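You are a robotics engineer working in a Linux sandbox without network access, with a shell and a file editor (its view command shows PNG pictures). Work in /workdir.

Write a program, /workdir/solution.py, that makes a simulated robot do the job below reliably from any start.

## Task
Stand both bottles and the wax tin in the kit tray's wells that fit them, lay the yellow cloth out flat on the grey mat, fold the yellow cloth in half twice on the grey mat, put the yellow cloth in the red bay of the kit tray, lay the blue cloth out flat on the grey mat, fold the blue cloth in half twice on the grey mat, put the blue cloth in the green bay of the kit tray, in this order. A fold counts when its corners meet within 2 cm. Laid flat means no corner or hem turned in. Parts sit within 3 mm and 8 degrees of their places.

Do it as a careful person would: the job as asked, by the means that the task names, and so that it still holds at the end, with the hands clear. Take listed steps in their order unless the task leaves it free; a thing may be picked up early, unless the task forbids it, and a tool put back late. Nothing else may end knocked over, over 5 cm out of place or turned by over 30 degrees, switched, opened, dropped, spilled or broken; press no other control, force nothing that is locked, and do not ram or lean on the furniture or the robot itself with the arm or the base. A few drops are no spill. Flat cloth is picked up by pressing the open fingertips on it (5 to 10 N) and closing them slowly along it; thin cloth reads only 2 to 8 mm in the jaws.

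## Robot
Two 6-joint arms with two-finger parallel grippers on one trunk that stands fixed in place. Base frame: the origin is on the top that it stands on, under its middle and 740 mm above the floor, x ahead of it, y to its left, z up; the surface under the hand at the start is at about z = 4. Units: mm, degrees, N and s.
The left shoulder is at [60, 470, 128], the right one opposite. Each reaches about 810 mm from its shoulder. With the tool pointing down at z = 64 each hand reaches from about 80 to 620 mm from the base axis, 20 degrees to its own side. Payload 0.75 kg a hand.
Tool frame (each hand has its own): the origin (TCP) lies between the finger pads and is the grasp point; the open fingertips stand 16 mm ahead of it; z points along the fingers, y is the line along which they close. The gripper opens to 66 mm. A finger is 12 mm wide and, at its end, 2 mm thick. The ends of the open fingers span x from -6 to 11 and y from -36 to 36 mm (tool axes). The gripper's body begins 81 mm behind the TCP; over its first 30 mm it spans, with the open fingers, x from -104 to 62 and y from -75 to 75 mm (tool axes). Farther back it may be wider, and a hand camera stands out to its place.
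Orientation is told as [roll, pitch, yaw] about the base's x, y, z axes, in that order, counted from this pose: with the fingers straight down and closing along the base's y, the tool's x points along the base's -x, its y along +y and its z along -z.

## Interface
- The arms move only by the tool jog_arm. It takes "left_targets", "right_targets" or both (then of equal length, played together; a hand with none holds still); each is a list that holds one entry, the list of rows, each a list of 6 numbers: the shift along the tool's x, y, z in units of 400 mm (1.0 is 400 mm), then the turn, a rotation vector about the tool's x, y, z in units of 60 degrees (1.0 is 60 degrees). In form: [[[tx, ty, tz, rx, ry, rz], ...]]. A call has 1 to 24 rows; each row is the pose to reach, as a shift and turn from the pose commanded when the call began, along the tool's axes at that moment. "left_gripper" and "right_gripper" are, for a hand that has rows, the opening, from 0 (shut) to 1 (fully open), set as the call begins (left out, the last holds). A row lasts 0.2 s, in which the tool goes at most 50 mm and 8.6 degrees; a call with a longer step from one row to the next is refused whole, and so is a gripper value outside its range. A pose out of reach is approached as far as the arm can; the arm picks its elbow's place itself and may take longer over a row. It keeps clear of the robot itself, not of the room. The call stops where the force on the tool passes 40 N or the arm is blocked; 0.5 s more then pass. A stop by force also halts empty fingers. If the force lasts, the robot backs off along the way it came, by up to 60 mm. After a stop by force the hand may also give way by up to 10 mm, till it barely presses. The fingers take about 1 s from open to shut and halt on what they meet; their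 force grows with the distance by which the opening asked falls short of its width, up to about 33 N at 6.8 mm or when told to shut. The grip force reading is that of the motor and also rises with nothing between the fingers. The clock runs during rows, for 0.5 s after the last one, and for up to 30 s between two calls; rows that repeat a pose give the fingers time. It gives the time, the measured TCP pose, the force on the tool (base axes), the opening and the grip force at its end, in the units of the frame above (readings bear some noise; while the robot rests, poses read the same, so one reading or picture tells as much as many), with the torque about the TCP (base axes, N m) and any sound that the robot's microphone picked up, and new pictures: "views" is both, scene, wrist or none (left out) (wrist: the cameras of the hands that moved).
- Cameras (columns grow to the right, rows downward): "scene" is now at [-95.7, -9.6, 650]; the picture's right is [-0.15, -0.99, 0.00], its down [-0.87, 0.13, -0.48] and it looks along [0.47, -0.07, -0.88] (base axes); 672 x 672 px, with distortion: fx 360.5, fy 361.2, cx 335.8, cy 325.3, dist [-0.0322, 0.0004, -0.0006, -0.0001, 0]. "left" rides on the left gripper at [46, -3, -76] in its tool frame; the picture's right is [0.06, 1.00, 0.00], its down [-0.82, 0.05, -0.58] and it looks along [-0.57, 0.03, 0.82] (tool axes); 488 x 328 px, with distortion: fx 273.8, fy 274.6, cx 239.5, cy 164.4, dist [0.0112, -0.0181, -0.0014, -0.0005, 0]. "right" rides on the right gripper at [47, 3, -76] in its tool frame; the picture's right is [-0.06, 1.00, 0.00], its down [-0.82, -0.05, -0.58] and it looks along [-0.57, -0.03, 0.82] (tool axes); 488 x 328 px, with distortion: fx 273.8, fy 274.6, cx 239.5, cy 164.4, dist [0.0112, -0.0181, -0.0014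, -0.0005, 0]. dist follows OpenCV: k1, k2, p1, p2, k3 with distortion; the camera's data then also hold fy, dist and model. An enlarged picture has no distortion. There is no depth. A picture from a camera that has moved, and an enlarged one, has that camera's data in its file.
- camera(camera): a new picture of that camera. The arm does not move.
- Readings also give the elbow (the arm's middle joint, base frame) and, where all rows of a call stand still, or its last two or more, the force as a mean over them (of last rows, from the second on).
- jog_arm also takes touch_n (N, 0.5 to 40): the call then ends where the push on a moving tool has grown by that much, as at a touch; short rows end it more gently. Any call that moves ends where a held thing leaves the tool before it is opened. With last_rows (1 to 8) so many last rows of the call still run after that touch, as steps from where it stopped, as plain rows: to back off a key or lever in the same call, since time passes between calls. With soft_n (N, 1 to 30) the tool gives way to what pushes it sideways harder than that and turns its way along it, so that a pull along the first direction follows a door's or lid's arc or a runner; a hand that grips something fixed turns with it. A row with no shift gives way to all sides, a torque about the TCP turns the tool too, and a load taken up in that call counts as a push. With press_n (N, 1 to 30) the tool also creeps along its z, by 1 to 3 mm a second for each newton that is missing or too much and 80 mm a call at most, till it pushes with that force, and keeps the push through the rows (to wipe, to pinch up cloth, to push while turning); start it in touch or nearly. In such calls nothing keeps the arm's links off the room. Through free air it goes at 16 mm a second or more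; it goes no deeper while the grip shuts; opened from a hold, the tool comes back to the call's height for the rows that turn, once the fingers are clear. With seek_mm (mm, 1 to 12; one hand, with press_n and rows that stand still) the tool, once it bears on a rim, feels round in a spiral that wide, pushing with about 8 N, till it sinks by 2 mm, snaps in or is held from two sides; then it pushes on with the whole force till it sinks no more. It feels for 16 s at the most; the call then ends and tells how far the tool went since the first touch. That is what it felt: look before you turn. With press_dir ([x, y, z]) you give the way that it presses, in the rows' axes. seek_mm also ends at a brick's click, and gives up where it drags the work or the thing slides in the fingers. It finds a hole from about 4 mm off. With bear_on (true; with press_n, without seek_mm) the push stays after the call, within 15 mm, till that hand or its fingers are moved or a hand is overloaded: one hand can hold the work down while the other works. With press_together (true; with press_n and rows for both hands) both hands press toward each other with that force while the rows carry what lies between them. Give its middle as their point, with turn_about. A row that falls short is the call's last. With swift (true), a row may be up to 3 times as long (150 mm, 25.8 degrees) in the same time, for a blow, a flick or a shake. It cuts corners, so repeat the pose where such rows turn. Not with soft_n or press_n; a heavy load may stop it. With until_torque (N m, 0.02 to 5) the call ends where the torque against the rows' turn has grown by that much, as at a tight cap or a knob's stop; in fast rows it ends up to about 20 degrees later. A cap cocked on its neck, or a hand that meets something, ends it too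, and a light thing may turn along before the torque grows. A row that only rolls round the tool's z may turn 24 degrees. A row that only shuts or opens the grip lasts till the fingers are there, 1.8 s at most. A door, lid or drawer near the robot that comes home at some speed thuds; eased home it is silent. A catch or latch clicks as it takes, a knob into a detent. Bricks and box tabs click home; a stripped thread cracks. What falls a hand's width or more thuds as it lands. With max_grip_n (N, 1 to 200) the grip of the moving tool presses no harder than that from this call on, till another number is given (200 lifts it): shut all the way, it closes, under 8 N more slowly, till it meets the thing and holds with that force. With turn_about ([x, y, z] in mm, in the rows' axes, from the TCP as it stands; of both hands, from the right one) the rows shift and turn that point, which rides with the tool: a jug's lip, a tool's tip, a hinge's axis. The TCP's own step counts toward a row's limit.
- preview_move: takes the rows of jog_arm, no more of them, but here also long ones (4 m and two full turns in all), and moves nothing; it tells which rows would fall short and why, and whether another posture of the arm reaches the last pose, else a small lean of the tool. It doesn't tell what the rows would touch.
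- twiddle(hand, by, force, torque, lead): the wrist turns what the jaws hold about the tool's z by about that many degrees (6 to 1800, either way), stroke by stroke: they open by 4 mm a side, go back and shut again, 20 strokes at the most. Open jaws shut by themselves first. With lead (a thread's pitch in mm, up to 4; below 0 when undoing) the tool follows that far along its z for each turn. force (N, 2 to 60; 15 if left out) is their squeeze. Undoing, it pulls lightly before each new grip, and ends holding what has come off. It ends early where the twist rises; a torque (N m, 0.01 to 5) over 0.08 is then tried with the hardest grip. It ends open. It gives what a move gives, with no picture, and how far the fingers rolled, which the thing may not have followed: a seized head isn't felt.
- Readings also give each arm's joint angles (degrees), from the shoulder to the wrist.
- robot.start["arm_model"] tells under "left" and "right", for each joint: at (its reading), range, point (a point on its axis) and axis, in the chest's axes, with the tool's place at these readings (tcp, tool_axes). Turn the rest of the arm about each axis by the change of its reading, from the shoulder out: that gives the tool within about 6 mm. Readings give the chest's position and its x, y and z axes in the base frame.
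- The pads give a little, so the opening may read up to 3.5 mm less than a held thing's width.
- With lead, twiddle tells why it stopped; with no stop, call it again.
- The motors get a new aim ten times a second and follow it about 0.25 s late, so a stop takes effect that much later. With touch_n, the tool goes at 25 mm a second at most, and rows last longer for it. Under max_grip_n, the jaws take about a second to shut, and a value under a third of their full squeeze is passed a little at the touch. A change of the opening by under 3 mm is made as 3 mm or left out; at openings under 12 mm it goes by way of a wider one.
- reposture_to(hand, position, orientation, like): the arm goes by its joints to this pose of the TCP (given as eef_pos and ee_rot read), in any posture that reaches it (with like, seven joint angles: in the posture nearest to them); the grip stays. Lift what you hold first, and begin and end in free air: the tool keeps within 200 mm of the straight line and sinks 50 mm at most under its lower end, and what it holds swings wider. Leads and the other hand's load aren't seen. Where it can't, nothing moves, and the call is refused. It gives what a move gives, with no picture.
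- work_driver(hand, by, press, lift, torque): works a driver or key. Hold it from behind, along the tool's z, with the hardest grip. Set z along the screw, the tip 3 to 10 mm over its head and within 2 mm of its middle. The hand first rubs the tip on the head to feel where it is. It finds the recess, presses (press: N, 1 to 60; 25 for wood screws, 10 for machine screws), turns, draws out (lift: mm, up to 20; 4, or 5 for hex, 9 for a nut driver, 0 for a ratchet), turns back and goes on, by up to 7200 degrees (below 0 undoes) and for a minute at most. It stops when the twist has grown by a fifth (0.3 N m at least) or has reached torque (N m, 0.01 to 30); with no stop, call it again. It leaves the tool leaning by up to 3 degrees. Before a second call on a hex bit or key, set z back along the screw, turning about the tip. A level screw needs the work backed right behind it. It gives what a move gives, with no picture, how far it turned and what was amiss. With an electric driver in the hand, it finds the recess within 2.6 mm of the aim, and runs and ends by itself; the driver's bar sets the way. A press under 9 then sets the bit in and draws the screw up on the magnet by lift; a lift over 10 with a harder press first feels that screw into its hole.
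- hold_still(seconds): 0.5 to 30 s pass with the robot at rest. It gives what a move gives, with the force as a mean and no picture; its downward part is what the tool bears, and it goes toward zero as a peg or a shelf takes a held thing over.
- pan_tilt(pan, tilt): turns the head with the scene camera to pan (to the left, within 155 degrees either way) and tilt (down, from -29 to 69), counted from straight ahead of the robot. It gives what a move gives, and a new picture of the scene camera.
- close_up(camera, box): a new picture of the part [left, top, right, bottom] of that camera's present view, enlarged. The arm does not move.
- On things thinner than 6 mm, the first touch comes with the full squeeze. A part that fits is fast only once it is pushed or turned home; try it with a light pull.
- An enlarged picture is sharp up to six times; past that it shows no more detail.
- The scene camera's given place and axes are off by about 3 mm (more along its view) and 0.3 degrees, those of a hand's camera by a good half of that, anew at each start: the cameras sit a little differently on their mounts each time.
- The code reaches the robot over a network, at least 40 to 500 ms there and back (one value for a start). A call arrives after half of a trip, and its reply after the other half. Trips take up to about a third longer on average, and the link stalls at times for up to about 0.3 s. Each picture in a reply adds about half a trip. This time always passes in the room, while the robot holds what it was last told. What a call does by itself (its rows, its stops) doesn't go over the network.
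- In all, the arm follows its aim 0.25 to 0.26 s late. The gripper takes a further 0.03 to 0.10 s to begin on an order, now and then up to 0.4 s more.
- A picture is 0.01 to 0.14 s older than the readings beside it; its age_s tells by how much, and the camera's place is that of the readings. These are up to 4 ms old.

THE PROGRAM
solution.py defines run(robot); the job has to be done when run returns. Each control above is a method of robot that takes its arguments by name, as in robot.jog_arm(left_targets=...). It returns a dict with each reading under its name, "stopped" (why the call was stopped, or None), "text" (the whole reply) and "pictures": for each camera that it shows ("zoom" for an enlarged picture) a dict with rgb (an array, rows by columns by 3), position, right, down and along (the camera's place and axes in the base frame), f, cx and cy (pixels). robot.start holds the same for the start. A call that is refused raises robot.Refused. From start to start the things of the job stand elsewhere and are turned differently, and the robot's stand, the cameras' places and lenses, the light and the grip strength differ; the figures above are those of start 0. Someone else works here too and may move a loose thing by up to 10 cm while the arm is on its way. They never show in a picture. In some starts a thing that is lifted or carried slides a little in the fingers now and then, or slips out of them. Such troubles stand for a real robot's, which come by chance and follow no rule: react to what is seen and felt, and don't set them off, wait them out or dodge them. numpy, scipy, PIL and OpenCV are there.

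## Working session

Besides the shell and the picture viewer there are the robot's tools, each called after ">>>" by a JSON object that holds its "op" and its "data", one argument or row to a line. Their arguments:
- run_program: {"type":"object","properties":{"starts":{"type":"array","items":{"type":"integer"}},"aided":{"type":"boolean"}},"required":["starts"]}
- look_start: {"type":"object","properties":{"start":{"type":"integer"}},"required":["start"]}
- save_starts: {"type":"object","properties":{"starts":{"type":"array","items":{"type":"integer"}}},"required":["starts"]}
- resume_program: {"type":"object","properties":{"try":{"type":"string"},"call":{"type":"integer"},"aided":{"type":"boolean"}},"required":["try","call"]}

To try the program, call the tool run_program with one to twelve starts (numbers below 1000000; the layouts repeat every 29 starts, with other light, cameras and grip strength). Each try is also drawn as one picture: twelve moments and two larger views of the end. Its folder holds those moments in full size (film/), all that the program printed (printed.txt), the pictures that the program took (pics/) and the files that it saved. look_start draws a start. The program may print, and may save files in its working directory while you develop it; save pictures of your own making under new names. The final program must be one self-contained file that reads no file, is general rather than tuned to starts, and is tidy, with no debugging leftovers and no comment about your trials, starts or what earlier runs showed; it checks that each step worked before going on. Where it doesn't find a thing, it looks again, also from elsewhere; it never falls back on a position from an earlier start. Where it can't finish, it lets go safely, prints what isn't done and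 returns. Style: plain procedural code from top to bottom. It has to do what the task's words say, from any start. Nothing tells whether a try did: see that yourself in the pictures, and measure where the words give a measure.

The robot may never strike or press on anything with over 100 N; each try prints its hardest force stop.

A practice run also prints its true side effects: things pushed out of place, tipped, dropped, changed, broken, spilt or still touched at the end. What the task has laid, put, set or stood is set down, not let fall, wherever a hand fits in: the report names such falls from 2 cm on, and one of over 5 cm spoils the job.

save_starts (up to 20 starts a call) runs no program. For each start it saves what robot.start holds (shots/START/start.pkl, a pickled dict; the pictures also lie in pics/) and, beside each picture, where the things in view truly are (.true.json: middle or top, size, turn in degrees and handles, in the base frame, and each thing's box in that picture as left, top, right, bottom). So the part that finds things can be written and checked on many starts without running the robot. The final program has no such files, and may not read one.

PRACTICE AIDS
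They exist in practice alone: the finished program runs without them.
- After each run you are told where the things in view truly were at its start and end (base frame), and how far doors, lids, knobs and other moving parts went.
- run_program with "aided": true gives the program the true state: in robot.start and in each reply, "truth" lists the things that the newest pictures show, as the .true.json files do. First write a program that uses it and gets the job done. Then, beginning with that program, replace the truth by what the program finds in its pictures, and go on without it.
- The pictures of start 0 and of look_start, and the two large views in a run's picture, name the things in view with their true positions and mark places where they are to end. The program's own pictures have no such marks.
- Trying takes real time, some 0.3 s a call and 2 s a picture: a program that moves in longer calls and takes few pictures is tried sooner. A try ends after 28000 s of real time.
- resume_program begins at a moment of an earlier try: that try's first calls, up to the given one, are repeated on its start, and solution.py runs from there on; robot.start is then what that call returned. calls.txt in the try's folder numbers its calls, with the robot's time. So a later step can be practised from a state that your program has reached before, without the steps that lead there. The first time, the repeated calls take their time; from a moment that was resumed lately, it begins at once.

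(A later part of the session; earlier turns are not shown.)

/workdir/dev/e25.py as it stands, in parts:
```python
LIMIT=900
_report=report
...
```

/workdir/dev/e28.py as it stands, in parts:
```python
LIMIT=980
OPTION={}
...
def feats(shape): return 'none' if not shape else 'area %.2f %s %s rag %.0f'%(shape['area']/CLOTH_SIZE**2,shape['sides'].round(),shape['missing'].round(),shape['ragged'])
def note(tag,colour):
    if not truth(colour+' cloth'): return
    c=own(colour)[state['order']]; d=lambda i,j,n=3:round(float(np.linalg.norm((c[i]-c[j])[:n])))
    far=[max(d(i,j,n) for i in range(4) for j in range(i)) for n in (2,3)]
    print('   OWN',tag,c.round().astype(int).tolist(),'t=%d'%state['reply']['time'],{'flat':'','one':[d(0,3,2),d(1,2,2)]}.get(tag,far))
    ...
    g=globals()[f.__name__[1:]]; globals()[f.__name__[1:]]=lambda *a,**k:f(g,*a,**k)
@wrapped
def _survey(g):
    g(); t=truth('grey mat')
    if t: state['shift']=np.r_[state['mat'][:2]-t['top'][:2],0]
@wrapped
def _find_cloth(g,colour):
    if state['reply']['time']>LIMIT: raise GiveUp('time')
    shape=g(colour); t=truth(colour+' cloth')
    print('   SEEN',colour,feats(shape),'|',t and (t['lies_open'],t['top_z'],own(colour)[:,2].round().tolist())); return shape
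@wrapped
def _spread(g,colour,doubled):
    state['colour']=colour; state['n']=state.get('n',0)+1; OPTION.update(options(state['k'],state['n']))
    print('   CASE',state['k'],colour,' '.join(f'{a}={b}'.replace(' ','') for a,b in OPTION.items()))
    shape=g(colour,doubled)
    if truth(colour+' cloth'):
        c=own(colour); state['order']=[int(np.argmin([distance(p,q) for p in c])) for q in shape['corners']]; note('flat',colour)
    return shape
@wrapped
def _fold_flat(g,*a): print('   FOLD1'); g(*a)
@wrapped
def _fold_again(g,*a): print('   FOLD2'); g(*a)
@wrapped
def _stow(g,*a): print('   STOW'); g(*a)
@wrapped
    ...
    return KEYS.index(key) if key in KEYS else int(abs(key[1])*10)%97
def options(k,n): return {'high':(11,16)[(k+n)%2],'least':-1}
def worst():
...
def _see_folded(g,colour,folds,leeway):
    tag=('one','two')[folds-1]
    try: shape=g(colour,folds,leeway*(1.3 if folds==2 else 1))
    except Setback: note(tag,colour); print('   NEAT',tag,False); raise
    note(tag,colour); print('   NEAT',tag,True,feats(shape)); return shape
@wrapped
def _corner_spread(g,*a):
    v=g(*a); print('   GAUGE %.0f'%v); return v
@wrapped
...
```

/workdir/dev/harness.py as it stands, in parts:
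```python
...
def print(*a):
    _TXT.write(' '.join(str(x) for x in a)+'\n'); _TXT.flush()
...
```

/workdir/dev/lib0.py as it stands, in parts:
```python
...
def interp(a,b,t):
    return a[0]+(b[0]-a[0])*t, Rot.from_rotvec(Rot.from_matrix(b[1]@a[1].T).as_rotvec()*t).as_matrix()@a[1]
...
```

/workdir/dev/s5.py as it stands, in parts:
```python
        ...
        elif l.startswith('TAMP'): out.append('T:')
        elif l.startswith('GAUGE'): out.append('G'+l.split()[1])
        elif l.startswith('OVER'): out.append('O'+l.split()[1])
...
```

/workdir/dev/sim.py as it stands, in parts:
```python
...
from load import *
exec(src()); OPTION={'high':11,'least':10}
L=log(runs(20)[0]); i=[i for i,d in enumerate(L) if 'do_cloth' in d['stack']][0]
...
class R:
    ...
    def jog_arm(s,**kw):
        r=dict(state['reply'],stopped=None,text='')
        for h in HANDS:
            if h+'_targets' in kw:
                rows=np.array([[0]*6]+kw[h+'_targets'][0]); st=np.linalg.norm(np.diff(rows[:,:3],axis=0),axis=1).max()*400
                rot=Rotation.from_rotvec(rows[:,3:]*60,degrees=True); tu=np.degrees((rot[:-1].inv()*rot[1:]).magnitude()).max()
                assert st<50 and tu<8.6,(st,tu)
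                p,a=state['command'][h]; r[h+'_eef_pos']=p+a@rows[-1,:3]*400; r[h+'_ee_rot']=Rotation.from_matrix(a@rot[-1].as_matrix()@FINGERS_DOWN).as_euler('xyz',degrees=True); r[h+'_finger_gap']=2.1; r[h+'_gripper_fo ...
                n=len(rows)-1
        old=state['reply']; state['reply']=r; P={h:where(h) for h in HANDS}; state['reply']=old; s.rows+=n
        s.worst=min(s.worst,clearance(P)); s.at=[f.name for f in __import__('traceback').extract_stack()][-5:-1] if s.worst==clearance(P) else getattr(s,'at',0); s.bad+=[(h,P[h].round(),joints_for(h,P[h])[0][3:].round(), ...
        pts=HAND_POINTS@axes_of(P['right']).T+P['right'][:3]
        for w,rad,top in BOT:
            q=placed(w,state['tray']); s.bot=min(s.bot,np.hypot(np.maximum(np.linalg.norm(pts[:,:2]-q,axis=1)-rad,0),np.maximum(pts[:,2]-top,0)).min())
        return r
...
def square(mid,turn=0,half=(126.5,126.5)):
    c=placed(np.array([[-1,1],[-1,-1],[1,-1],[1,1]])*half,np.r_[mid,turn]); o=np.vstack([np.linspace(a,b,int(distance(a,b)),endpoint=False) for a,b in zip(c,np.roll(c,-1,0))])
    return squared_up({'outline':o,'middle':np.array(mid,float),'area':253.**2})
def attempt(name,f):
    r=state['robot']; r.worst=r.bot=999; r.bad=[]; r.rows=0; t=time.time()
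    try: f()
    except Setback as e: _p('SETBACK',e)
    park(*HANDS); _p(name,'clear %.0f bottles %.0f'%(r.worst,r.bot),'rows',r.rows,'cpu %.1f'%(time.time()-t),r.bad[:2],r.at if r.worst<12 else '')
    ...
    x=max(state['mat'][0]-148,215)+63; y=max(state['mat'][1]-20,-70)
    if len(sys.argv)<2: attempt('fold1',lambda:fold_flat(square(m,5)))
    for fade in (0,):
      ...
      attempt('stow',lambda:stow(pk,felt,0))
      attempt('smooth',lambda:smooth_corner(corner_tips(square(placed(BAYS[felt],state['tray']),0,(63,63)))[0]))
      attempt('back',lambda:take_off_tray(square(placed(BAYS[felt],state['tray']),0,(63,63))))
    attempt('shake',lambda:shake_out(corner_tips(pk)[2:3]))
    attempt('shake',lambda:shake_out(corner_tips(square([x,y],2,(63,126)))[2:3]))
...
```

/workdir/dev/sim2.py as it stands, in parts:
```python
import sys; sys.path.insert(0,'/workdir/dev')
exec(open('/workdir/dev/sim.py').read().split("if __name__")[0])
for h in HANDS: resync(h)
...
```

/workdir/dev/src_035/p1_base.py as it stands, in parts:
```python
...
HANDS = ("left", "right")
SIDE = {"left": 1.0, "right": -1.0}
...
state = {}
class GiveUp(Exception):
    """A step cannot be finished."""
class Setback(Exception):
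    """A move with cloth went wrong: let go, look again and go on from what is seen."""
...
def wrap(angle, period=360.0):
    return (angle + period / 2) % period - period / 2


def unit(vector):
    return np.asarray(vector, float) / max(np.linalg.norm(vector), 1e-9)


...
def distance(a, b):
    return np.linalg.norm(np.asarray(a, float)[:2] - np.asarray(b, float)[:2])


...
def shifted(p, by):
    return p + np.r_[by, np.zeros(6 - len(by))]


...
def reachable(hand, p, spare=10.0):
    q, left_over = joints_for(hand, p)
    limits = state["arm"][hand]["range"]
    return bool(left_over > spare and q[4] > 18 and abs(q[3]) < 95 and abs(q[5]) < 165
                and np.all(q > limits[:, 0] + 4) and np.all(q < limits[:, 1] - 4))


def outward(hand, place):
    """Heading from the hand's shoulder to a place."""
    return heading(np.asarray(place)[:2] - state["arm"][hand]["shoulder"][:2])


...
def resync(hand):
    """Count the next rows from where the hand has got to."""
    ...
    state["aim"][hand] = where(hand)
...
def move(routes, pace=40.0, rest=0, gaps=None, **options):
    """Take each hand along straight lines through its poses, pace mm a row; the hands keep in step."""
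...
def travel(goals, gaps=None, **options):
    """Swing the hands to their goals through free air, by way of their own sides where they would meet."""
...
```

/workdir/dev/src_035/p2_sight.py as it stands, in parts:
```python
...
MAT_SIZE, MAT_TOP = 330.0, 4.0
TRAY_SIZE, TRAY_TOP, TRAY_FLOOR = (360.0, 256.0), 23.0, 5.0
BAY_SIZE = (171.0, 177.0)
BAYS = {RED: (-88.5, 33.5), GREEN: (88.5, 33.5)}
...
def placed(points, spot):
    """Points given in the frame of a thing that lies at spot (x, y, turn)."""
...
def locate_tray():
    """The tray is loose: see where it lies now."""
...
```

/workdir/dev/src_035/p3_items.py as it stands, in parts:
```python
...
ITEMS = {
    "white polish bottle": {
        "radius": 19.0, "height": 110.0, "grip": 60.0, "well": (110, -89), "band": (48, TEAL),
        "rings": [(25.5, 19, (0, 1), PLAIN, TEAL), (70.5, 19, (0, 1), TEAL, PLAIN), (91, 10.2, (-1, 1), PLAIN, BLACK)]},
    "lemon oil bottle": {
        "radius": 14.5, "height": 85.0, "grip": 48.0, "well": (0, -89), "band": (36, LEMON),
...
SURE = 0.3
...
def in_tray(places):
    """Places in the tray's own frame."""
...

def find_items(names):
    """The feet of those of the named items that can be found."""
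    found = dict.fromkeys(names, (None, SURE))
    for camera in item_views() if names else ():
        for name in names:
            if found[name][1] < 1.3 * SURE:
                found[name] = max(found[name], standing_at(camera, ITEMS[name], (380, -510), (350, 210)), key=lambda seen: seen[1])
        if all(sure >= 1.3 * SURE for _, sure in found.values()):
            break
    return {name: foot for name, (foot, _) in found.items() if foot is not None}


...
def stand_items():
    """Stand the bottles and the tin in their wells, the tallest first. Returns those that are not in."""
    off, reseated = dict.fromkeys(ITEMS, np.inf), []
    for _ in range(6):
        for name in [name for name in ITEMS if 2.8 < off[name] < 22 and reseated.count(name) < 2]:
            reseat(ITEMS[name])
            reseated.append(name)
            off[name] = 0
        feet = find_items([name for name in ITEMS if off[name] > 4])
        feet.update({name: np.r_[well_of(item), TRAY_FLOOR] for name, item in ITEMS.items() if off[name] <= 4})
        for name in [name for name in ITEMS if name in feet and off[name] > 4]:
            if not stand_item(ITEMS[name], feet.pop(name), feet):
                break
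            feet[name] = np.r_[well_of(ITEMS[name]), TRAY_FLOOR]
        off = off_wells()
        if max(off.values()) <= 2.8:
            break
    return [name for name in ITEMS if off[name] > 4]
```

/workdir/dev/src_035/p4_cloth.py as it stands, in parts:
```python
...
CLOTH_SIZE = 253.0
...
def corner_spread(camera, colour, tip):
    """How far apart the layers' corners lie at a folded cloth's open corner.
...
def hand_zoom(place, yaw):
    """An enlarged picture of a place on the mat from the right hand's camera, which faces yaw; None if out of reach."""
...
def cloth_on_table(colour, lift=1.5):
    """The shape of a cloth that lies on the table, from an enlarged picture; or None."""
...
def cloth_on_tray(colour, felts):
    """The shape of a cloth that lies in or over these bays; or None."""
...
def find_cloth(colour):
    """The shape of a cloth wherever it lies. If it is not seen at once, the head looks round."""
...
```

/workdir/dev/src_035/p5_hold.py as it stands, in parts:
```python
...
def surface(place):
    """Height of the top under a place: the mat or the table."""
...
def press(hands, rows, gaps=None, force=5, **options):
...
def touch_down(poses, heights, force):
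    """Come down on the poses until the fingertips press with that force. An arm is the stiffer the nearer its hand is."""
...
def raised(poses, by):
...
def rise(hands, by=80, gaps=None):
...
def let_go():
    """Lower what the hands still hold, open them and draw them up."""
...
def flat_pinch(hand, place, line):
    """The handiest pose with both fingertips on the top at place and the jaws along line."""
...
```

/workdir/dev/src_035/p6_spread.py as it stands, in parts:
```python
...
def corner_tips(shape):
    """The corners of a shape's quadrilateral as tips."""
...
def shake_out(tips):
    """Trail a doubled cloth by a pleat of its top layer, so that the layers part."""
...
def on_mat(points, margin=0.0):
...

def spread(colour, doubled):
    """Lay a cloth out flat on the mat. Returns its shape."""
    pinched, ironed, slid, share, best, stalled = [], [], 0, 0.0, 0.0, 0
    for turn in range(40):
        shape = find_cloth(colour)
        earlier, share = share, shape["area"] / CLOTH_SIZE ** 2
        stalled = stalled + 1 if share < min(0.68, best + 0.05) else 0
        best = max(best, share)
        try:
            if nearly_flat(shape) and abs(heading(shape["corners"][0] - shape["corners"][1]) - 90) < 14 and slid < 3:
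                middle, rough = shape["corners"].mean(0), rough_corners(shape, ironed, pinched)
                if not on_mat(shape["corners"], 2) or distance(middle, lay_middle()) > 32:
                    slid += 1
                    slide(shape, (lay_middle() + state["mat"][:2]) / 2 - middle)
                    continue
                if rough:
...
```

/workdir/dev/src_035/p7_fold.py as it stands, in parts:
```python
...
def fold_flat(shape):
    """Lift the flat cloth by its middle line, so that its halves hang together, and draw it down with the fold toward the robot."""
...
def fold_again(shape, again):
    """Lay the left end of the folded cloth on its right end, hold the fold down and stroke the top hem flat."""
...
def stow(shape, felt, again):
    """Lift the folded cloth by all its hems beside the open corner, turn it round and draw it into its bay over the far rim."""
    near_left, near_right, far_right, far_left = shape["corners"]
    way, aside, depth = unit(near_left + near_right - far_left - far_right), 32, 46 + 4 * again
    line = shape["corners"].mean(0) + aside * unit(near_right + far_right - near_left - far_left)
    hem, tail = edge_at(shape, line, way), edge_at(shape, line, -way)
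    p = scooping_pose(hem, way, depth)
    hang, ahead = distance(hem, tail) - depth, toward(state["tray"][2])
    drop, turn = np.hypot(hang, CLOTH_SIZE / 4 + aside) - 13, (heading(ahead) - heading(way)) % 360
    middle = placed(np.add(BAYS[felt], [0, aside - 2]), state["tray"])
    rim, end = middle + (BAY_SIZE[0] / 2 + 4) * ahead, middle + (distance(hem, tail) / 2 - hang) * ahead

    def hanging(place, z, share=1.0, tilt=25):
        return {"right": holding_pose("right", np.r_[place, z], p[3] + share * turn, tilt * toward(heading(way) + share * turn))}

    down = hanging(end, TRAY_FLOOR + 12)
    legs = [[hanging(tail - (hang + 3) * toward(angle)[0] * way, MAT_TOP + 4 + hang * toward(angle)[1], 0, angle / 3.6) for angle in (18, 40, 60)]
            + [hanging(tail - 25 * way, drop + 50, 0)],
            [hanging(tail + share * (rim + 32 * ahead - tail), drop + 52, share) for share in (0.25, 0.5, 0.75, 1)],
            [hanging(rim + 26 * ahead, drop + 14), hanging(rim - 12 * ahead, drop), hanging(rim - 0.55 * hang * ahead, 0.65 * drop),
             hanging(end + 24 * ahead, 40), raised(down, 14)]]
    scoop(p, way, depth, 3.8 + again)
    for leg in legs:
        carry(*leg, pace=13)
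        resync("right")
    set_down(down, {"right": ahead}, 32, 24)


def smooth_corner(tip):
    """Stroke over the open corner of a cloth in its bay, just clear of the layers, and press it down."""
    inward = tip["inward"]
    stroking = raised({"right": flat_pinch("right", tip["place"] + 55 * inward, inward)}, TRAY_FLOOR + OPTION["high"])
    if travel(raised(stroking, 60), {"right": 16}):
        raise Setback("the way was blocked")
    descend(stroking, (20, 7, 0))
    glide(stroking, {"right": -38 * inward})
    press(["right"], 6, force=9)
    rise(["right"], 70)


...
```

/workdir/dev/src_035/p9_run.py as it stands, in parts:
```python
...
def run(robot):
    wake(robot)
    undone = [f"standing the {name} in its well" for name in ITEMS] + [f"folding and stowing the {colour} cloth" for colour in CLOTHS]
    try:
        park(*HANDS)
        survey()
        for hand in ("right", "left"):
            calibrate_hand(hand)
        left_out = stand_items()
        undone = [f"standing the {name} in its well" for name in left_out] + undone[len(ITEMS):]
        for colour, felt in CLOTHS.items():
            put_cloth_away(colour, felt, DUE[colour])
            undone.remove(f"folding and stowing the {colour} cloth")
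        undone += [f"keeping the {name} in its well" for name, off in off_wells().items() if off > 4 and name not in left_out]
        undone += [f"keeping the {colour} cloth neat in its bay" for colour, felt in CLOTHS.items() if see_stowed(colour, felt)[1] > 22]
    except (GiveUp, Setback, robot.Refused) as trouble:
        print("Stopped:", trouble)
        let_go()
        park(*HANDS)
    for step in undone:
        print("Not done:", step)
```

```bash
cd /workdir && grep -h -B2 -A2 "STOP" runs/035_start87/log.txt runs/035_start91/log.txt | cut -c1-330; grep -h -B4 -A3 "was blocked" runs/035_start93/log.txt | cut -c1-260; for s in 82 83 84 91; do echo == $s; grep -h "SEEN\|SETBACK\|CASE\|PINCH" runs/035_start$s/log.txt | cut -c1-120 | tr -s ' ' ; done | head -120
```

```text
#108 _pinch>pinch>wait_for_jaws>stay  t=165.3 w=8 |l n1 [272.7 313.5  17.  -20.1  -0.1  -1.4] F[-4.0, 5.3, 8.5] g1.5/33.2 |r n1 [261.9 160.   20.   19.8  29.9  12.4] F[-0.7, -3.5, 7.0] g1.8/33.1
   PINCH [('l', 1.5), ('r', 1.8)]
#109 spread>stretch_and_lay>carry>move  t=166.5 w=11 |l n24 [268.7 309.9  43.4 -20.4  -1.2  -0.1] F[1.7, -0.7, 4.1] g1.5/33.5 |r n24 [261.7 157.9  27.9  19.2  20.9  16.8] F[-4.5, -22.2, -0.7] g1.8/32.7 STOP stopped in row 4 (right hand): the force on the tool passed its limit at 40 N (the readings are from after the stop); th
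   SETBACK stopped in row 4 (right hand): the force on the tool passed its limit at 40 N (the readings are from after the stop); the commanded pose is now the measured one
#110 <lambda>>_let_go>let_go>stay  t=168.1 w=5 |l n3 [268.3 310.8  41.1 -20.3  -1.1  -0. ] F[1.5, -1.6, 3.3] g29.4/0.0 |r n3 [261.5 157.9  27.3  19.1  21.3  16.6] F[-0.7, -0.7, 2.7] g29.7/0.0
--
#119 pinch>touch_down>press>stay  t=186.6 w=7 |l n3 [276.4 338.8  16.8 -24.5  -0.   -1.2] F[-0.3, 1.1, 7.5] g43.5/0.0 |r n3 [269.1 142.   23.   26.2  28.7  14. ] F[-1.1, 6.7, 13.1] g44.7/3.1
#120 pinch>touch_down>press>stay  t=187.6 w=3 |l n2 [276.4 338.8  16.8 -24.5  -0.   -1.2] F[0.7, 0.8, 11.0] g43.5/0.0 |r n2 [269.1 141.8  23.   26.3  28.7  14.1] F[1.3, 13.5, 11.8] g44.4/1.6
#121 stretch_and_lay><lambda>>_pinch>pinch  t=188.6 w=5 |l n3 [272.5 328.9  17.  -24.2  -0.2  -1.7] F[1.6, -2.9, 2.7] g1.8/32.7 |r n3 [265.8 148.8  23.   26.   28.6  13.9] F[3.2, 24.6, 1.1] g21.0/0.1 STOP stopped in row 3 (right hand): the force on the tool passed its limit at 40 N (the readings are from after the stop); th
#122 _pinch>pinch>wait_for_jaws>stay  t=189.8 w=4 |l n1 [272.5 329.   17.1 -24.2  -0.2  -1.7] F[1.7, -2.7, 2.2] g1.8/32.9 |r n1 [258.9 152.1  26.5  26.2  28.5  14.7] F[1.2, 18.9, 1.0] g1.5/33.5
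#123 _pinch>pinch>wait_for_jaws>stay  t=190.6 w=2 |l n1 [272.6 329.1  17.1 -24.2  -0.2  -1.7] F[1.1, -2.7, 0.6] g1.8/33.2 |r n1 [258.9 152.1  26.5  26.2  28.5  14.7] F[1.9, 18.2, 1.1] g1.5/32.6
--
#99 stand_items>stand_item>insert_item>move  t=186.9 w=1 |r n3 [ 302.1 -414.4   42.6   13.1   -3.9   -0.9] F[-1.9, -0.1, 5.3] g48.3/32.8
#100 stand_item>insert_item>press>stay  t=189.1 w=2 |r n7 [ 302.8 -414.1   39.5   13.1   -3.6   -0.9] F[-0.2, 1.2, 9.2] g48.3/33.1
#101 stand_items>stand_item>clear_of_items>stay  t=190.2 w=1 |r n2 [ 304.  -413.3   40.4   13.3   -3.2   -0.6] F[1.2, -0.4, -2.9] g58.6/0.0 STOP stopped in row 1 (right hand): the force on the tool passed its limit at 40 N (the readings are from after the stop); th
#102 stand_items>stand_item>clear_of_items>move  t=192.3 w=2 |r n6 [ 302.3 -414.   163.9   13.3   -4.2   -0.8] F[-0.3, 0.8, -5.7] g53.4/0.0
#103 _off_wells>off_wells>park>travel  t=193.8 w=1 |r n3 [ 240.4 -439.2  265.2    9.7   -0.6   -0.3] F[0.2, -0.1, -6.3] g44.5/0.1
   NEAT one True area 0.52 [254. 130. 259. 128.] [3. 1. 4. 3.] rag 2
   FOLD2
#229 <lambda>>_pinch>pinch>travel  t=365.4 w=4 |r n21 [315.8  71.1 100.4   0.7  19.4  -2.4] F[-0.8, -4.0, 3.1] g43.5/0.0
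   PINCH [('r', 43.5)]
   SETBACK the way was blocked
#230 <lambda>>_let_go>let_go>stay  t=366.8 w=1 |l n3 [240.7 442.3 268.4  -9.5   0.1  -1.6] F[2.0, -0.7, 1.6] g29.7/0.0 |r n3 [316.4  70.3  86.    0.6  19.4  -3.2] F[7.0, 19.2, -0.6] g29.7/0.0
#231 <lambda>>_let_go>let_go>move  t=367.9 w=1 |l n2 [240.7 442.3 268.4  -9.5   0.1  -1.6] F[2.7, -0.4, -0.2] g29.7/0.1 |r n2 [312.5  60.2 121.1   0.3  19.4  -2.9] F[4.6, 14.8, -1.8] g29.7/0.1
#232 see_folded>cloth_on_table>park>travel  t=372.8 w=3 |r n21 [ 236.6 -444.8  262.6    8.8    0.2    1.3] F[5.5, 1.5, 3.8] g43.5/0.0
== 82
 CASE 43 yellow high=11 least=-1
 SEEN yellow area 0.42 [153. 169. 211. 157.] [ 3. 12. 20. 24.] rag 18 | (0.43, 50.0, [1.0, 1.0, 1.0, 5.0])
 PINCH [('l', 1.6), ('r', 1.9)]
 SEEN yellow area 0.95 [233. 244. 257. 258.] [9. 9. 7. 6.] rag 8 | (0.93, 20.0, [5.0, 5.0, 20.0, 9.0])
 PINCH [('l', 2.5), ('r', 1.6)]
 SEEN yellow area 1.01 [250. 259. 255. 255.] [11. 16. 4. 5.] rag 5 | (0.99, 18.0, [18.0, 15.0, 5.0, 13.0])
 SEEN yellow area 1.03 [259. 258. 255. 254.] [6. 9. 5. 5.] rag 6 | (1.0, 14.0, [14.0, 14.0, 5.0, 13.0])
 SEEN yellow area 1.03 [259. 258. 255. 256.] [6. 7. 5. 5.] rag 6 | (1.0, 14.0, [14.0, 14.0, 5.0, 13.0])
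 PINCH [('l', 7.1), ('r', 7.4)]
 SETBACK out of reach
 CASE 43 yellow high=16 least=-1
 SEEN yellow area 0.51 [256. 128. 258. 129.] [1. 1. 5. 7.] rag 2 | (0.5, 16.0, [5.0, 5.0, 5.0, 15.0])
 PINCH [('r', 1.6)]
 SEEN yellow area 0.55 [125. 308. 180. 284.] [27. 40. 15. 79.] rag 52 | (0.54, 36.0, [13.0, 8.0, 36.0, 10.0])
 PINCH [('l', 1.6), ('r', 1.9)]
 SEEN yellow area 0.83 [230. 272. 236. 199.] [ 3. 29. 17. 7.] rag 40 | (0.8, 34.0, [7.0, 21.0, 5.0, 5.0])
 PINCH [('l', 1.6), ('r', 1.2)]
 SEEN yellow area 0.97 [256. 254. 251. 233.] [ 2. 12. 4. 3.] rag 9 | (0.92, 28.0, [5.0, 5.0, 21.0, 16.0])
 SEEN yellow area 1.01 [258. 260. 255. 245.] [ 2. 12. 9. 8.] rag 4 | (0.97, 19.0, [5.0, 5.0, 8.0, 16.0])
 SEEN yellow area 1.00 [258. 259. 254. 243.] [ 4. 12. 8. 9.] rag 4 | (0.96, 18.0, [5.0, 5.0, 8.0, 16.0])
 SEEN yellow area 0.98 [258. 262. 245. 239.] [ 1. 10. 4. 1.] rag 4 | (0.95, 15.0, [5.0, 5.0, 5.0, 8.0])
 SEEN yellow area 0.99 [257. 261. 247. 241.] [0. 9. 4. 0.] rag 4 | (0.96, 15.0, [5.0, 5.0, 5.0, 8.0])
 PINCH [('l', 1.6), ('r', 1.9)]
 SEEN yellow area 0.97 [256. 258. 245. 241.] [ 2. 4. 16. 1.] rag 5 | (0.94, 17.0, [17.0, 11.0, 9.0, 17.0])
 SEEN yellow area 0.99 [256. 259. 248. 245.] [ 2. 4. 12. 2.] rag 4 | (0.96, 13.0, [6.0, 11.0, 10.0, 11.0])
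 SEEN yellow area 0.99 [256. 259. 249. 246.] [ 3. 4. 13. 2.] rag 4 | (0.96, 12.0, [6.0, 11.0, 10.0, 10.0])
 PINCH [('l', 1.9), ('r', 1.9)]
 SEEN yellow area 0.99 [254. 255. 253. 253.] [ 5. 13. 7. 13.] rag 6 | (0.97, 19.0, [9.0, 15.0, 5.0, 6.0])
 SEEN yellow area 1.01 [256. 257. 254. 253.] [ 6. 12. 1. 6.] rag 4 | (0.99, 18.0, [9.0, 11.0, 5.0, 5.0])
 SEEN yellow area 1.02 [256. 258. 256. 255.] [ 5. 13. 1. 7.] rag 5 | (1.0, 18.0, [8.0, 11.0, 5.0, 5.0])
 PINCH [('l', 3.7), ('r', 5.9)]
 SETBACK out of reach
 CASE 43 yellow high=11 least=-1
 SEEN yellow area 0.50 [254. 127. 258. 124.] [1. 1. 2. 7.] rag 2 | (0.52, 20.0, [5.0, 14.0, 13.0, 12.0])
 PINCH [('r', 1.6)]
 SEEN yellow area 0.56 [123. 271. 195. 331.] [ 23. 45. 11. 106.] rag 62 | (0.55, 38.0, [5.0, 11.0, 38.0, 5.0])
 PINCH [('l', 8.4), ('r', 1.9)]
 SETBACK time
== 83
 CASE 72 yellow high=16 least=-1
 SEEN yellow area 0.39 [142. 161. 210. 159.] [ 1. 17. 28. 20.] rag 27 | (0.39, 57.0, [1.0, 2.0, 8.0, 5.0])
 PINCH [('l', 1.8), ('r', 1.5)]
 SEEN yellow area 0.93 [223. 251. 257. 246.] [1. 6. 7. 9.] rag 15 | (0.91, 27.0, [5.0, 5.0, 5.0, 8.0])
 PINCH [('l', 1.8), ('r', 1.8)]
 SEEN yellow area 1.00 [255. 250. 255. 256.] [15. 12. 3. 2.] rag 4 | (0.98, 18.0, [18.0, 12.0, 6.0, 5.0])
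 SEEN yellow area 1.01 [256. 252. 257. 256.] [10. 13. 2. 3.] rag 4 | (0.99, 17.0, [17.0, 12.0, 6.0, 5.0])
 SEEN yellow area 1.02 [257. 253. 257. 256.] [10. 7. 3. 3.] rag 4 | (0.98, 17.0, [17.0, 11.0, 6.0, 5.0])
 PINCH [('l', 4.5), ('r', 4.2)]
 PINCH [('r', 2.1)]
 PINCH [('r', 3.0)]
 CASE 72 blue high=11 least=-1
 SEEN blue area 0.28 [114. 196. 166. 145.] [ 5. 13. 21. 44.] rag 47 | (0.27, 43.0, [5.0, 1.0, 1.0, 42.0])
 PINCH [('l', 1.8)]
 SEEN blue area 0.40 [173. 158. 229. 142.] [27. 11. 13. 26.] rag 25 | (0.39, 34.0, [1.0, 7.0, 23.0, 13.0])
 PINCH [('l', 2.4), ('r', 2.4)]
 SEEN blue area 0.44 [223. 160. 241. 104.] [ 3. 14. 43. 24.] rag 37 | (0.45, 30.0, [5.0, 5.0, 5.0, 7.0])
 PINCH [('l', 2.1), ('r', 1.8)]
 SEEN blue area 0.54 [250. 228. 201. 167.] [ 5. 22. 39. 54.] rag 58 | (0.53, 30.0, [17.0, 5.0, 20.0, 11.0])
 PINCH [('l', 1.8), ('r', 1.8)]
 SEEN blue area 0.99 [253. 258. 252. 248.] [15. 5. 8. 5.] rag 5 | (0.97, 20.0, [5.0, 20.0, 15.0, 5.0])
 SEEN blue area 1.01 [255. 257. 253. 252.] [15. 3. 8. 4.] rag 3 | (0.98, 22.0, [5.0, 22.0, 15.0, 5.0])
 SEEN blue area 1.01 [255. 255. 256. 254.] [17. 1. 8. 4.] rag 3 | (0.98, 22.0, [5.0, 22.0, 15.0, 5.0])
 PINCH [('l', 1.8), ('r', 1.8)]
 SEEN blue area 0.98 [248. 252. 257. 248.] [4. 8. 1. 9.] rag 5 | (0.96, 17.0, [10.0, 5.0, 10.0, 12.0])
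 SEEN blue area 1.01 [255. 255. 256. 251.] [3. 7. 1. 4.] rag 3 | (0.98, 12.0, [10.0, 5.0, 8.0, 12.0])
 PINCH [('l', 5.1), ('r', 4.5)]
 PINCH [('r', 2.7)]
 PINCH [('r', 9.0)]
 SETBACK neatly
 CASE 72 blue high=16 least=-1
 SETBACK time
== 84
 CASE 25 yellow high=11 least=-1
 SEEN yellow area 0.41 [186. 187. 164. 218.] [32. 74. 14. 24.] rag 74 | (0.41, 53.0, [1.0, 1.0, 26.0, 1.0])
 PINCH [('l', 1.8)]
 SEEN yellow area 0.54 [209. 183. 348. 164.] [19. 71. 28. 28.] rag 56 | (0.5, 36.0, [6.0, 7.0, 23.0, 8.0])
 PINCH [('l', 2.1), ('r', 2.2)]
 SEEN yellow area 0.47 [199. 70. 211. 362.] [22. 7. 11. 27.] rag 14 | (0.47, 29.0, [6.0, 8.0, 5.0, 11.0])
 PINCH [('l', 2.2), ('r', 2.1)]
 SEEN yellow area 0.90 [256. 205. 255. 255.] [22. 5. 4. 8.] rag 11 | (0.89, 27.0, [8.0, 20.0, 5.0, 5.0])
 PINCH [('l', 2.5), ('r', 2.0)]
 SEEN yellow area 0.94 [222. 251. 261. 253.] [ 8. 9. 25. 2.] rag 19 | (0.91, 29.0, [11.0, 6.0, 22.0, 13.0])
 PINCH [('l', 2.0), ('r', 2.0)]
 SEEN yellow area 0.99 [252. 250. 255. 254.] [ 5. 19. 1. 12.] rag 6 | (0.95, 21.0, [8.0, 21.0, 5.0, 13.0])
 SEEN yellow area 1.00 [254. 252. 257. 253.] [ 4. 14. 1. 6.] rag 8 | (0.98, 17.0, [5.0, 13.0, 5.0, 12.0])
 SEEN yellow area 1.00 [253. 255. 256. 253.] [ 3. 17. 1. 6.] rag 10 | (0.98, 17.0, [6.0, 13.0, 5.0, 12.0])
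 PINCH [('l', 1.8), ('r', 2.1)]
 SEEN yellow area 1.00 [256. 254. 254. 255.] [11. 3. 23. 8.] rag 21 | (0.98, 19.0, [11.0, 15.0, 19.0, 12.0])
 SEEN yellow area 1.00 [252. 254. 255. 253.] [5. 1. 7. 0.] rag 5 | (0.98, 17.0, [12.0, 8.0, 17.0, 10.0])
 PINCH [('l', 7.3), ('r', 2.2)]
 PINCH [('r', 5.6)]
 PINCH [('r', 9.9)]
 CASE 25 blue high=16 least=-1
 SEEN blue area 0.29 [107. 122. 190. 238.] [ 3. 17. 11. 67.] rag 51 | (0.31, 52.0, [1.0, 1.0, 1.0, 1.0])
 PINCH [('l', 1.7)]
 SEEN blue area 0.79 [253. 147. 271. 274.] [ 2. 10. 15. 27.] rag 14 | (0.75, 31.0, [5.0, 5.0, 1.0, 10.0])
 PINCH [('l', 2.0), ('r', 2.9)]
 SETBACK time
== 91
 CASE 14 yellow high=16 least=-1
 SEEN yellow area 0.45 [209. 191. 193. 150.] [40. 22. 27. 22.] rag 35 | (0.43, 49.0, [1.0, 2.0, 1.0, 1.0])
 PINCH [('l', 1.6)]
 SEEN yellow area 0.43 [154. 329. 88. 316.] [27. 92. 34. 12.] rag 61 | (0.44, 32.0, [1.0, 18.0, 3.0, 10.0])
 PINCH [('l', 1.9), ('r', 6.7)]
 SEEN yellow area 0.55 [170. 169. 183. 374.] [29. 6. 37. 37.] rag 32 | (0.54, 33.0, [1.0, 6.0, 14.0, 13.0])
 PINCH [('r', 2.9)]
 SEEN yellow area 0.45 [153. 178. 155. 375.] [39. 28. 27. 4.] rag 25 | (0.45, 31.0, [5.0, 5.0, 26.0, 8.0])
 PINCH [('l', 1.6), ('r', 2.9)]
 SEEN yellow area 0.42 [ 15. 195. 256. 302.] [ 0. 3. 15. 36.] rag 36 | (0.41, 40.0, [16.0, 18.0, 36.0, 12.0])
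 PINCH [('r', 1.9)]
 SEEN yellow area 0.32 [139. 276. 75. 189.] [12. 34. 20. 9.] rag 23 | (0.29, 36.0, [5.0, 7.0, 8.0, 6.0])
 PINCH [('l', 7.4)]
 SEEN yellow area 0.39 [159. 182. 124. 216.] [ 9. 25. 27. 33.] rag 25 | (0.38, 43.0, [11.0, 8.0, 1.0, 20.0])
 PINCH [('l', 1.6)]
 SEEN yellow area 0.78 [219. 230. 257. 257.] [15. 79. 9. 18.] rag 62 | (0.77, 27.0, [1.0, 8.0, 9.0, 12.0])
 PINCH [('l', 1.9), ('r', 1.6)]
 SEEN yellow area 0.98 [254. 256. 244. 254.] [22. 8. 9. 9.] rag 17 | (0.93, 22.0, [17.0, 17.0, 5.0, 17.0])
 SEEN yellow area 1.01 [261. 258. 245. 254.] [11. 6. 9. 3.] rag 4 | (0.96, 16.0, [16.0, 7.0, 5.0, 14.0])
 SEEN yellow area 1.00 [257. 257. 249. 253.] [11. 4. 8. 3.] rag 6 | (0.97, 16.0, [16.0, 6.0, 5.0, 15.0])
```

```bash
cd /workdir && python3 - <<'EOF'
def sub(p,a,b):
    s=open(p).read(); assert s.count(a)==1,(p,a,s.count(a)); open(p,'w').write(s.replace(a,b))
sub('src/p1_base.py','''    limits = state["arm"][hand]["range"]
    return bool(left_over > spare and q[4] > 18 and abs(q[3]) < 95 and abs(q[5]) < 165
''','''    limits, roll = state["arm"][hand]["range"], SIDE[hand] * wrap(p[3] - outward(hand, p))
    return bool(left_over > spare and q[4] > 18 and abs(q[3]) < 95 and abs(q[5]) < 165 and abs(q[5] - roll) < 180
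''')
sub('src/p3_items.py','''def find_items(names):
    """The feet of those of the named items that can be found."""''','''def find_items(names, enough):
    """The feet of those of the named items that can be found. The search goes on until each is sure enough."""''')
sub('src/p3_items.py','if found[name][1] < 1.3 * SURE:','if found[name][1] < enough:')
sub('src/p3_items.py','if all(sure >= 1.3 * SURE for','if all(sure >= enough for')
sub('src/p3_items.py','''    for _ in range(6):
        for name in [name for name in ITEMS if 2.8''','''    for turn in range(6):
        for name in [name for name in ITEMS if 2.8''')
sub('src/p3_items.py','find_items([name for name in ITEMS if off[name] > 4])','find_items([name for name in ITEMS if off[name] > 4], (1.3 + 0.45 * turn) * SURE)')
sub('src/p6_spread.py','''    for turn in range(40):
        shape = find_cloth(colour)
''','''    for turn in range(40):
        if state["reply"]["time"] > due:
            break
        shape = find_cloth(colour)
''')
sub('src/p6_spread.py','def spread(colour, doubled):','def spread(colour, doubled, due):')
sub('src/p7_fold.py','middle + (distance(hem, tail) / 2 - hang) * ahead','middle + (distance(hem, tail) / 2 - hang - 12) * ahead')
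s=open('src/p7_fold.py').read()
s=s[:s.index('def smooth_corner')]+'''def smooth_corner(tip, floor):
    """Come down aslant on the open corner of a folded cloth, so that upturned tips are laid outwards, and press them flat."""
    poses = [shifted(flat_pinch("right", tip["place"] + inside * tip["inward"], tip["inward"]), [0, 0, floor - surface(tip["place"]) + height])
             for inside, height in ((58, 75), (56, 46), (50, 30), (36, 22), (21, 14))]
    if travel({"right": poses[0]}, {"right": 18}):
        raise Setback("the way was blocked")
    for p in poses[1:]:
        resync("right")
        move({"right": p}, pace=10)
    press(["right"], OPTION["rows"], force=9)
    rise(["right"], 70)


def ease_back(shape, felt):
    """Slide a stowed cloth away from its open corner, so that a lower corner that is tucked under comes out."""
    room = np.array(BAY_SIZE) / 2 - ((in_tray(shape["outline"]) - BAYS[felt]) * [1, -1]).max(0)
    by = placed(np.clip(room + 2, 6, [18, 12]) * [1, -1], np.r_[0, 0, state["tray"][2]])
    poses = raised({"right": flat_pinch("right", shape["middle"] + [12, 12], [1, -1])}, TRAY_FLOOR + 5)
    if travel(raised(poses, 70), {"right": 30}):
        raise Setback("the way was blocked")
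    touch_down(poses, (30, 14), 3)
    move({"right": shifted(state["aim"]["right"], by + 4 * unit(by))}, pace=6, press_n=3)
    rise(["right"], 70)


def see_folded(colour, folds, leeway):
    """The shape of a cloth that lies on the mat with so many folds: one clean rectangle, with no layer jutting out or turned back."""
    shape, sides = cloth_on_table(colour, 1 + 2 * folds), np.tile([CLOTH_SIZE / folds, CLOTH_SIZE / 2], 2) + 1.5
    if not (shape and np.abs(shape["sides"] - sides).max() < 14 * leeway and shape["ragged"] < 9 * leeway
            and shape["missing"].max() < 16 * leeway and on_mat(shape["corners"], -6 * leeway)):
        raise Setback("the fold is not even")
    return shape


def see_stowed(colour, felt):
    """The shape of a cloth that lies folded within its bay, and how far apart its layers' corners are."""
    shape = cloth_on_tray(colour, [felt])
    if not (shape and abs(shape["area"] / CLOTH_SIZE ** 2 - 0.25) < 0.05 and shape["ragged"] < 14
            and np.all(np.abs(in_tray(shape["outline"]) - BAYS[felt]) < np.array(BAY_SIZE) / 2 + 12)):
        raise Setback("the cloth does not lie neatly in its bay")
    return shape, corner_spread(shape["camera"], colour, corner_tips(shape)[0])


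def fold_twice(colour, flat, leeway):
    """Fold a flat cloth twice. Its corners have to meet, and the upper layers must not overhang and hide the lower ones."""
    fold_flat(flat)
    for again in range(3):
        halved = see_folded(colour, 1, leeway)
        try:
            fold_again(halved, again)
            break
        except Setback:
            let_go()
    quartered = see_folded(colour, 2, leeway)
    tip = corner_tips(quartered)[2]
    if (halved["corners"][2] - tip["place"]) @ unit(quartered["corners"][3] - tip["place"]) > 6 * leeway ** 2:
        raise Setback("the upper layers overhang")
    smooth_corner(tip, MAT_TOP)
    if corner_spread(hand_zoom(tip["place"], 135) or quartered["camera"], colour, tip) > 25 * leeway:
        raise Setback("the corners do not meet")


def put_in_bay(colour, felt, leeway):
    """Stow a folded cloth and smooth it until its corners are seen to meet."""
    for again in range(3):
        quartered = see_folded(colour, 2, leeway)
        locate_tray()
        try:
            stow(quartered, felt, again)
            break
        except Setback:
            let_go()
    settle(colour, felt, leeway)


def put_cloth_away(colour, felt, due):
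    """Go through the steps for one cloth, from the beginning again if its corners do not meet. The checks ease as time runs short."""
    doubled = False
    while state["reply"]["time"] < due:
        leeway = np.interp(state["reply"]["time"], [due - 1300, due - 300], [1, 1.8])
        try:
            fold_twice(colour, spread(colour, doubled, due), leeway)
            return put_in_bay(colour, felt, leeway)
        except (Setback, state["robot"].Refused):
            let_go()
        doubled = True
    raise GiveUp(f"the {colour} cloth could not be folded and stowed neatly")
'''
open('src/p7_fold.py','w').write(s)
e=open('dev/e28.py').read()
e=e.replace("def _spread(g,colour,doubled):","def _spread(g,colour,doubled,due):").replace("shape=g(colour,doubled)","shape=g(colour,doubled,due)")
e=e[:e.index("@wrapped\ndef _check_corners")].replace("{'high':(11,16)[(k+n)%2],'least':-1}","{'rows':(9,24)[(k+n)%2]}").replace("LIMIT=980","LIMIT=900")
e=e.replace("    note(tag,colour); print('   NEAT',tag,True,feats(shape)); return shape","    note(tag,colour); print('   NEAT',tag,True,feats(shape))\n    if folds==1: state['hc']=shape['corners'][2]\n    else: print('   OVER %.0f'%(state['hc']-shape['corners'][2])[1])\n    return shape")
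e+='''@wrapped
def _see_stowed(g,colour,felt):
    try: return g(colour,felt)
    finally: note('bay',colour)
@wrapped
def _smooth_corner(g,*a):
    print('   TAMP',OPTION['rows']); g(*a)
@wrapped
def _ease_back(g,*a):
    print('   EASE'); g(*a)
@wrapped
def _fold_twice(g,colour,flat,leeway):
    try: g(colour,flat,1.3)
    except Setback as e:
        if 'meet' not in str(e): raise
def settle(colour,felt,leeway):
    shape,apart=see_stowed(colour,felt)
    for step in ('sse','ess')[(state['k']//2+state['n'])%2]+'s':
        if step=='s': smooth_corner(corner_tips(shape)[0],TRAY_FLOOR)
        else: ease_back(shape,felt)
        shape,apart=see_stowed(colour,felt)
    if colour=='blue': raise Setback('neatly')
'''
open('dev/e29.py','w').write(e)
sub('dev/s5.py' if __import__('os').path.exists('dev/s5.py') else 's5.py',"        elif l.startswith('GAUGE')","        elif l.startswith('EASE'): out.append('E:')\n        elif l.startswith('GAUGE')")
s=open('dev/sim.py').read()
s=s.replace("OPTION={'high':11,'least':10}","OPTION={'rows':9}").replace("0,(63,63)))[0]))\n","0,(63,63)))[0],TRAY_FLOOR))\n      attempt('ease',lambda:ease_back(square(placed(BAYS[felt],state['tray']),0,(63,63)),felt))\n").replace("    attempt('shake',lambda:shake_out(corner_tips(pk)","    attempt('matsmooth',lambda:smooth_corner(corner_tips(pk)[2],MAT_TOP))\n    attempt('shake',lambda:shake_out(corner_tips(pk)")
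s=s.replace("    if len(sys.argv)<2: attempt('fold1',lambda:fold_flat(square(m,5)))","    for t in (-6,0,5): attempt('fold1',lambda:fold_flat(square(m,t)))")
s=s.replace("s.rows+=n\n","s.rows+=n\n        s.bad+=[('ROLL',h,round(r[h+'_joint angles'][6]),round(old[h+'_joint angles'][6])) for h in HANDS if abs(r[h+'_joint angles'][6]-old[h+'_joint angles'][6])>215]\n")
open('dev/sim.py','w').write(s)
EOF
grep -n "def placed" -A4 src/p2_sight.py; python3 dev/sim.py; sed -i 's/see_stowed(colour, felt)\[1\] > 22/see_stowed(colour, felt)[1] > 22/' src/p9_run.py; dev/build.sh dev/keys.py dev/e29.py
```

```text
162:def placed(points, spot):
163-    """Points given in the frame of a thing that lies at spot (x, y, turn)."""
164-    return np.asarray(points, float) @ turn_z(spot[2])[:2, :2].T + spot[:2]
165-
166-
[395. -10.   0.]
fold1 clear 60 bottles 146 rows 104 cpu 0.5 [('left', array([234.,  81.,  30.,  78.,  17.,  -0.]), array([-23.,  51., 166.]), 189), ('left', array([225.,  83.,  28.,  77.,  18.,   0.]), array([-23.,  51., 168.]), 194)] 
fold1 clear 60 bottles 146 rows 102 cpu 0.4 [('left', array([234.,  81.,  30.,  78.,  17.,  -0.]), array([-23.,  51., 166.]), 189), ('left', array([225.,  83.,  28.,  77.,  18.,   0.]), array([-23.,  51., 168.]), 194)] 
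fold1 clear 60 bottles 146 rows 104 cpu 0.4 [('left', array([234.,  81.,  30.,  78.,  17.,  -0.]), array([-23.,  51., 166.]), 189), ('left', array([225.,  83.,  28.,  77.,  18.,   0.]), array([-23.,  51., 168.]), 194)] 
fold2 clear 10 bottles 119 rows 133 cpu 0.4 [('right', array([ 323., -153.,   32.,    2.,   19.,   20.]), array([-1., 18., 47.]), 277)] ['touch_down', 'press', 'stay', 'follow']
stow clear 418 bottles 77 rows 128 cpu 0.2 [] 
smooth clear 514 bottles 78 rows 38 cpu 0.1 [] 
ease clear 561 bottles 40 rows 35 cpu 0.1 [] 
back clear 175 bottles 55 rows 99 cpu 0.2 [] 
stow clear 418 bottles 65 rows 127 cpu 0.2 [] 
smooth clear 555 bottles 50 rows 42 cpu 0.1 [] 
ease clear 609 bottles 6 rows 39 cpu 0.1 [] 
back clear 175 bottles 34 rows 103 cpu 0.2 [] 
matsmooth clear 399 bottles 170 rows 46 cpu 0.1 [] 
shake clear 176 bottles 119 rows 119 cpu 0.4 [] 
shake clear 176 bottles 119 rows 119 cpu 0.4 [] 
iron clear 70 bottles 209 rows 75 cpu 0.4 [] 
iron clear 70 bottles 158 rows 75 cpu 0.3 [] 
iron clear 70 bottles 166 rows 73 cpu 0.3 [] 
iron clear 70 bottles 199 rows 73 cpu 0.3 [] 
[345. -60.   0.]
fold1 clear 60 bottles 153 rows 102 cpu 0.4 [('left', array([194.,  49.,  29.,  78.,  13.,   0.]), array([-16.,  56., 166.]), 163)] 
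fold1 clear 60 bottles 153 rows 98 cpu 0.4 [('left', array([194.,  49.,  29.,  78.,  13.,   0.]), array([-16.,  56., 166.]), 163)] 
fold1 clear 60 bottles 153 rows 101 cpu 0.4 [('left', array([194.,  49.,  29.,  78.,  13.,   0.]), array([-16.,  56., 166.]), 163)] 
fold2 clear 18 bottles 129 rows 132 cpu 0.3 [] 
stow clear 458 bottles 77 rows 128 cpu 0.2 [] 
smooth clear 559 bottles 78 rows 34 cpu 0.1 [] 
ease clear 601 bottles 40 rows 31 cpu 0.1 [] 
back clear 174 bottles 56 rows 97 cpu 0.2 [] 
stow clear 458 bottles 65 rows 128 cpu 0.2 [] 
smooth clear 591 bottles 50 rows 38 cpu 0.1 [] 
ease clear 641 bottles 6 rows 37 cpu 0.1 [] 
back clear 174 bottles 33 rows 101 cpu 0.3 [] 
matsmooth clear 428 bottles 177 rows 42 cpu 0.1 [] 
shake clear 176 bottles 111 rows 119 cpu 0.4 [] 
shake clear 176 bottles 111 rows 119 cpu 0.4 [] 
iron clear 70 bottles 179 rows 75 cpu 0.3 [] 
iron clear 70 bottles 179 rows 75 cpu 0.3 [] 
iron clear 70 bottles 179 rows 73 cpu 0.3 [] 
iron clear 70 bottles 179 rows 73 cpu 0.3 [] 
[395. -60.   0.]
fold1 clear 60 bottles 160 rows 104 cpu 0.4 [('left', array([234.,  47.,  30.,  78.,  17.,   0.]), array([-22.,  55., 166.]), 157), ('left', array([225.,  49.,  28.,  78.,  17.,  -0.]), array([-22.,  55., 167.]), 162)] 
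fold1 clear 60 bottles 160 rows 102 cpu 0.4 [('left', array([234.,  47.,  30.,  78.,  17.,   0.]), array([-22.,  55., 166.]), 157), ('left', array([225.,  49.,  28.,  78.,  17.,  -0.]), array([-22.,  55., 167.]), 162)] 
fold1 clear 60 bottles 160 rows 104 cpu 0.4 [('left', array([234.,  47.,  30.,  78.,  17.,   0.]), array([-22.,  55., 166.]), 157), ('left', array([225.,  49.,  28.,  78.,  17.,  -0.]), array([-22.,  55., 167.]), 162)] 
fold2 clear 18 bottles 128 rows 133 cpu 0.3 [] 
stow clear 458 bottles 77 rows 128 cpu 0.2 [] 
smooth clear 563 bottles 78 rows 34 cpu 0.1 [] 
ease clear 609 bottles 40 rows 31 cpu 0.1 [] 
back clear 174 bottles 56 rows 100 cpu 0.2 [] 
stow clear 458 bottles 65 rows 127 cpu 0.2 [] 
smooth clear 602 bottles 50 rows 40 cpu 0.1 [] 
ease clear 655 bottles 6 rows 39 cpu 0.1 [] 
back clear 174 bottles 34 rows 105 cpu 0.2 [] 
matsmooth clear 436 bottles 179 rows 44 cpu 0.1 [] 
shake clear 175 bottles 111 rows 121 cpu 0.4 [] 
shake clear 175 bottles 111 rows 121 cpu 0.4 [] 
iron clear 70 bottles 205 rows 75 cpu 0.3 [] 
iron clear 70 bottles 180 rows 75 cpu 0.3 [] 
iron clear 70 bottles 190 rows 73 cpu 0.3 [] 
iron clear 70 bottles 205 rows 73 cpu 0.3 [] 
[345. -10.   0.]
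fold1 clear 60 bottles 139 rows 102 cpu 0.4 [('left', array([194.,  83.,  29.,  78.,  13.,   0.]), array([-16.,  52., 166.]), 196)] 
fold1 clear 60 bottles 139 rows 98 cpu 0.4 [('left', array([194.,  83.,  29.,  78.,  13.,   0.]), array([-16.,  52., 166.]), 196)] 
fold1 clear 60 bottles 139 rows 102 cpu 0.4 [('left', array([194.,  83.,  29.,  78.,  13.,   0.]), array([-16.,  52., 166.]), 196)] 
fold2 clear 17 bottles 119 rows 133 cpu 0.4 [] 
stow clear 418 bottles 77 rows 127 cpu 0.2 [] 
smooth clear 510 bottles 78 rows 38 cpu 0.1 [] 
ease clear 552 bottles 40 rows 31 cpu 0.1 [] 
back clear 174 bottles 56 rows 97 cpu 0.2 [] 
stow clear 418 bottles 65 rows 127 cpu 0.2 [] 
smooth clear 544 bottles 50 rows 42 cpu 0.1 [] 
ease clear 594 bottles 6 rows 39 cpu 0.1 [] 
back clear 174 bottles 33 rows 102 cpu 0.2 [] 
matsmooth clear 391 bottles 167 rows 46 cpu 0.1 [] 
shake clear 176 bottles 117 rows 120 cpu 0.4 [] 
shake clear 176 bottles 117 rows 120 cpu 0.4 [] 
iron clear 70 bottles 183 rows 75 cpu 0.3 [] 
iron clear 70 bottles 156 rows 75 cpu 0.3 [] 
iron clear 70 bottles 168 rows 73 cpu 0.3 [] 
iron clear 70 bottles 183 rows 73 cpu 0.4 [] 
[295. -10.   0.]
fold1 clear 60 bottles 128 rows 105 cpu 0.5 [('left', array([194.,  83.,  29.,  78.,  13.,   0.]), array([-16.,  52., 166.]), 196)] 
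fold1 clear 60 bottles 128 rows 102 cpu 0.4 [('left', array([194.,  83.,  29.,  78.,  13.,   0.]), array([-16.,  52., 166.]), 196)] 
fold1 clear 60 bottles 128 rows 105 cpu 0.4 [('left', array([194.,  83.,  29.,  78.,  13.,   0.]), array([-16.,  52., 166.]), 196)] 
fold2 clear 17 bottles 117 rows 133 cpu 0.4 [] 
stow clear 418 bottles 77 rows 127 cpu 0.3 [] 
smooth clear 511 bottles 78 rows 38 cpu 0.1 [] 
ease clear 548 bottles 40 rows 31 cpu 0.1 [] 
back clear 174 bottles 56 rows 96 cpu 0.2 [] 
stow clear 418 bottles 65 rows 127 cpu 0.2 [] 
smooth clear 529 bottles 50 rows 38 cpu 0.1 [] 
ease clear 582 bottles 6 rows 35 cpu 0.1 [] 
back clear 174 bottles 33 rows 97 cpu 0.2 [] 
matsmooth clear 391 bottles 166 rows 46 cpu 0.1 [] 
shake clear 176 bottles 115 rows 124 cpu 0.5 [('right', array([ 367., -145.,   32.,  178.,  -11.,   23.]), array([  34.,   56., -165.]), 171), ('right', array([ 367., -155.,   28.,  178.,  -11.,   23.]), array([  34.,   55., -167.]), 177)] 
shake clear 176 bottles 115 rows 124 cpu 0.5 [('right', array([ 367., -145.,   32.,  178.,  -11.,   23.]), array([  34.,   56., -165.]), 171), ('right', array([ 367., -155.,   28.,  178.,  -11.,   23.]), array([  34.,   55., -167.]), 177)] 
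iron clear 70 bottles 166 rows 75 cpu 0.3 [] 
iron clear 70 bottles 156 rows 75 cpu 0.3 [] 
iron clear 70 bottles 166 rows 73 cpu 0.3 [] 
iron clear 70 bottles 166 rows 73 cpu 0.3 [] 
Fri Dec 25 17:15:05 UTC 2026
undefined: set()
unused: ['_survey', '_find_cloth', '_spread', '_fold_flat', '_fold_again', '_stow', '_pinch', '_let_go', '_off_wells', '_run', 'worst', '_see_folded', '_corner_spread', '_hand_zoom', '_see_stowed', '_smooth_corner', '_ease_back', '_fold_twice', 'tell'] []
```

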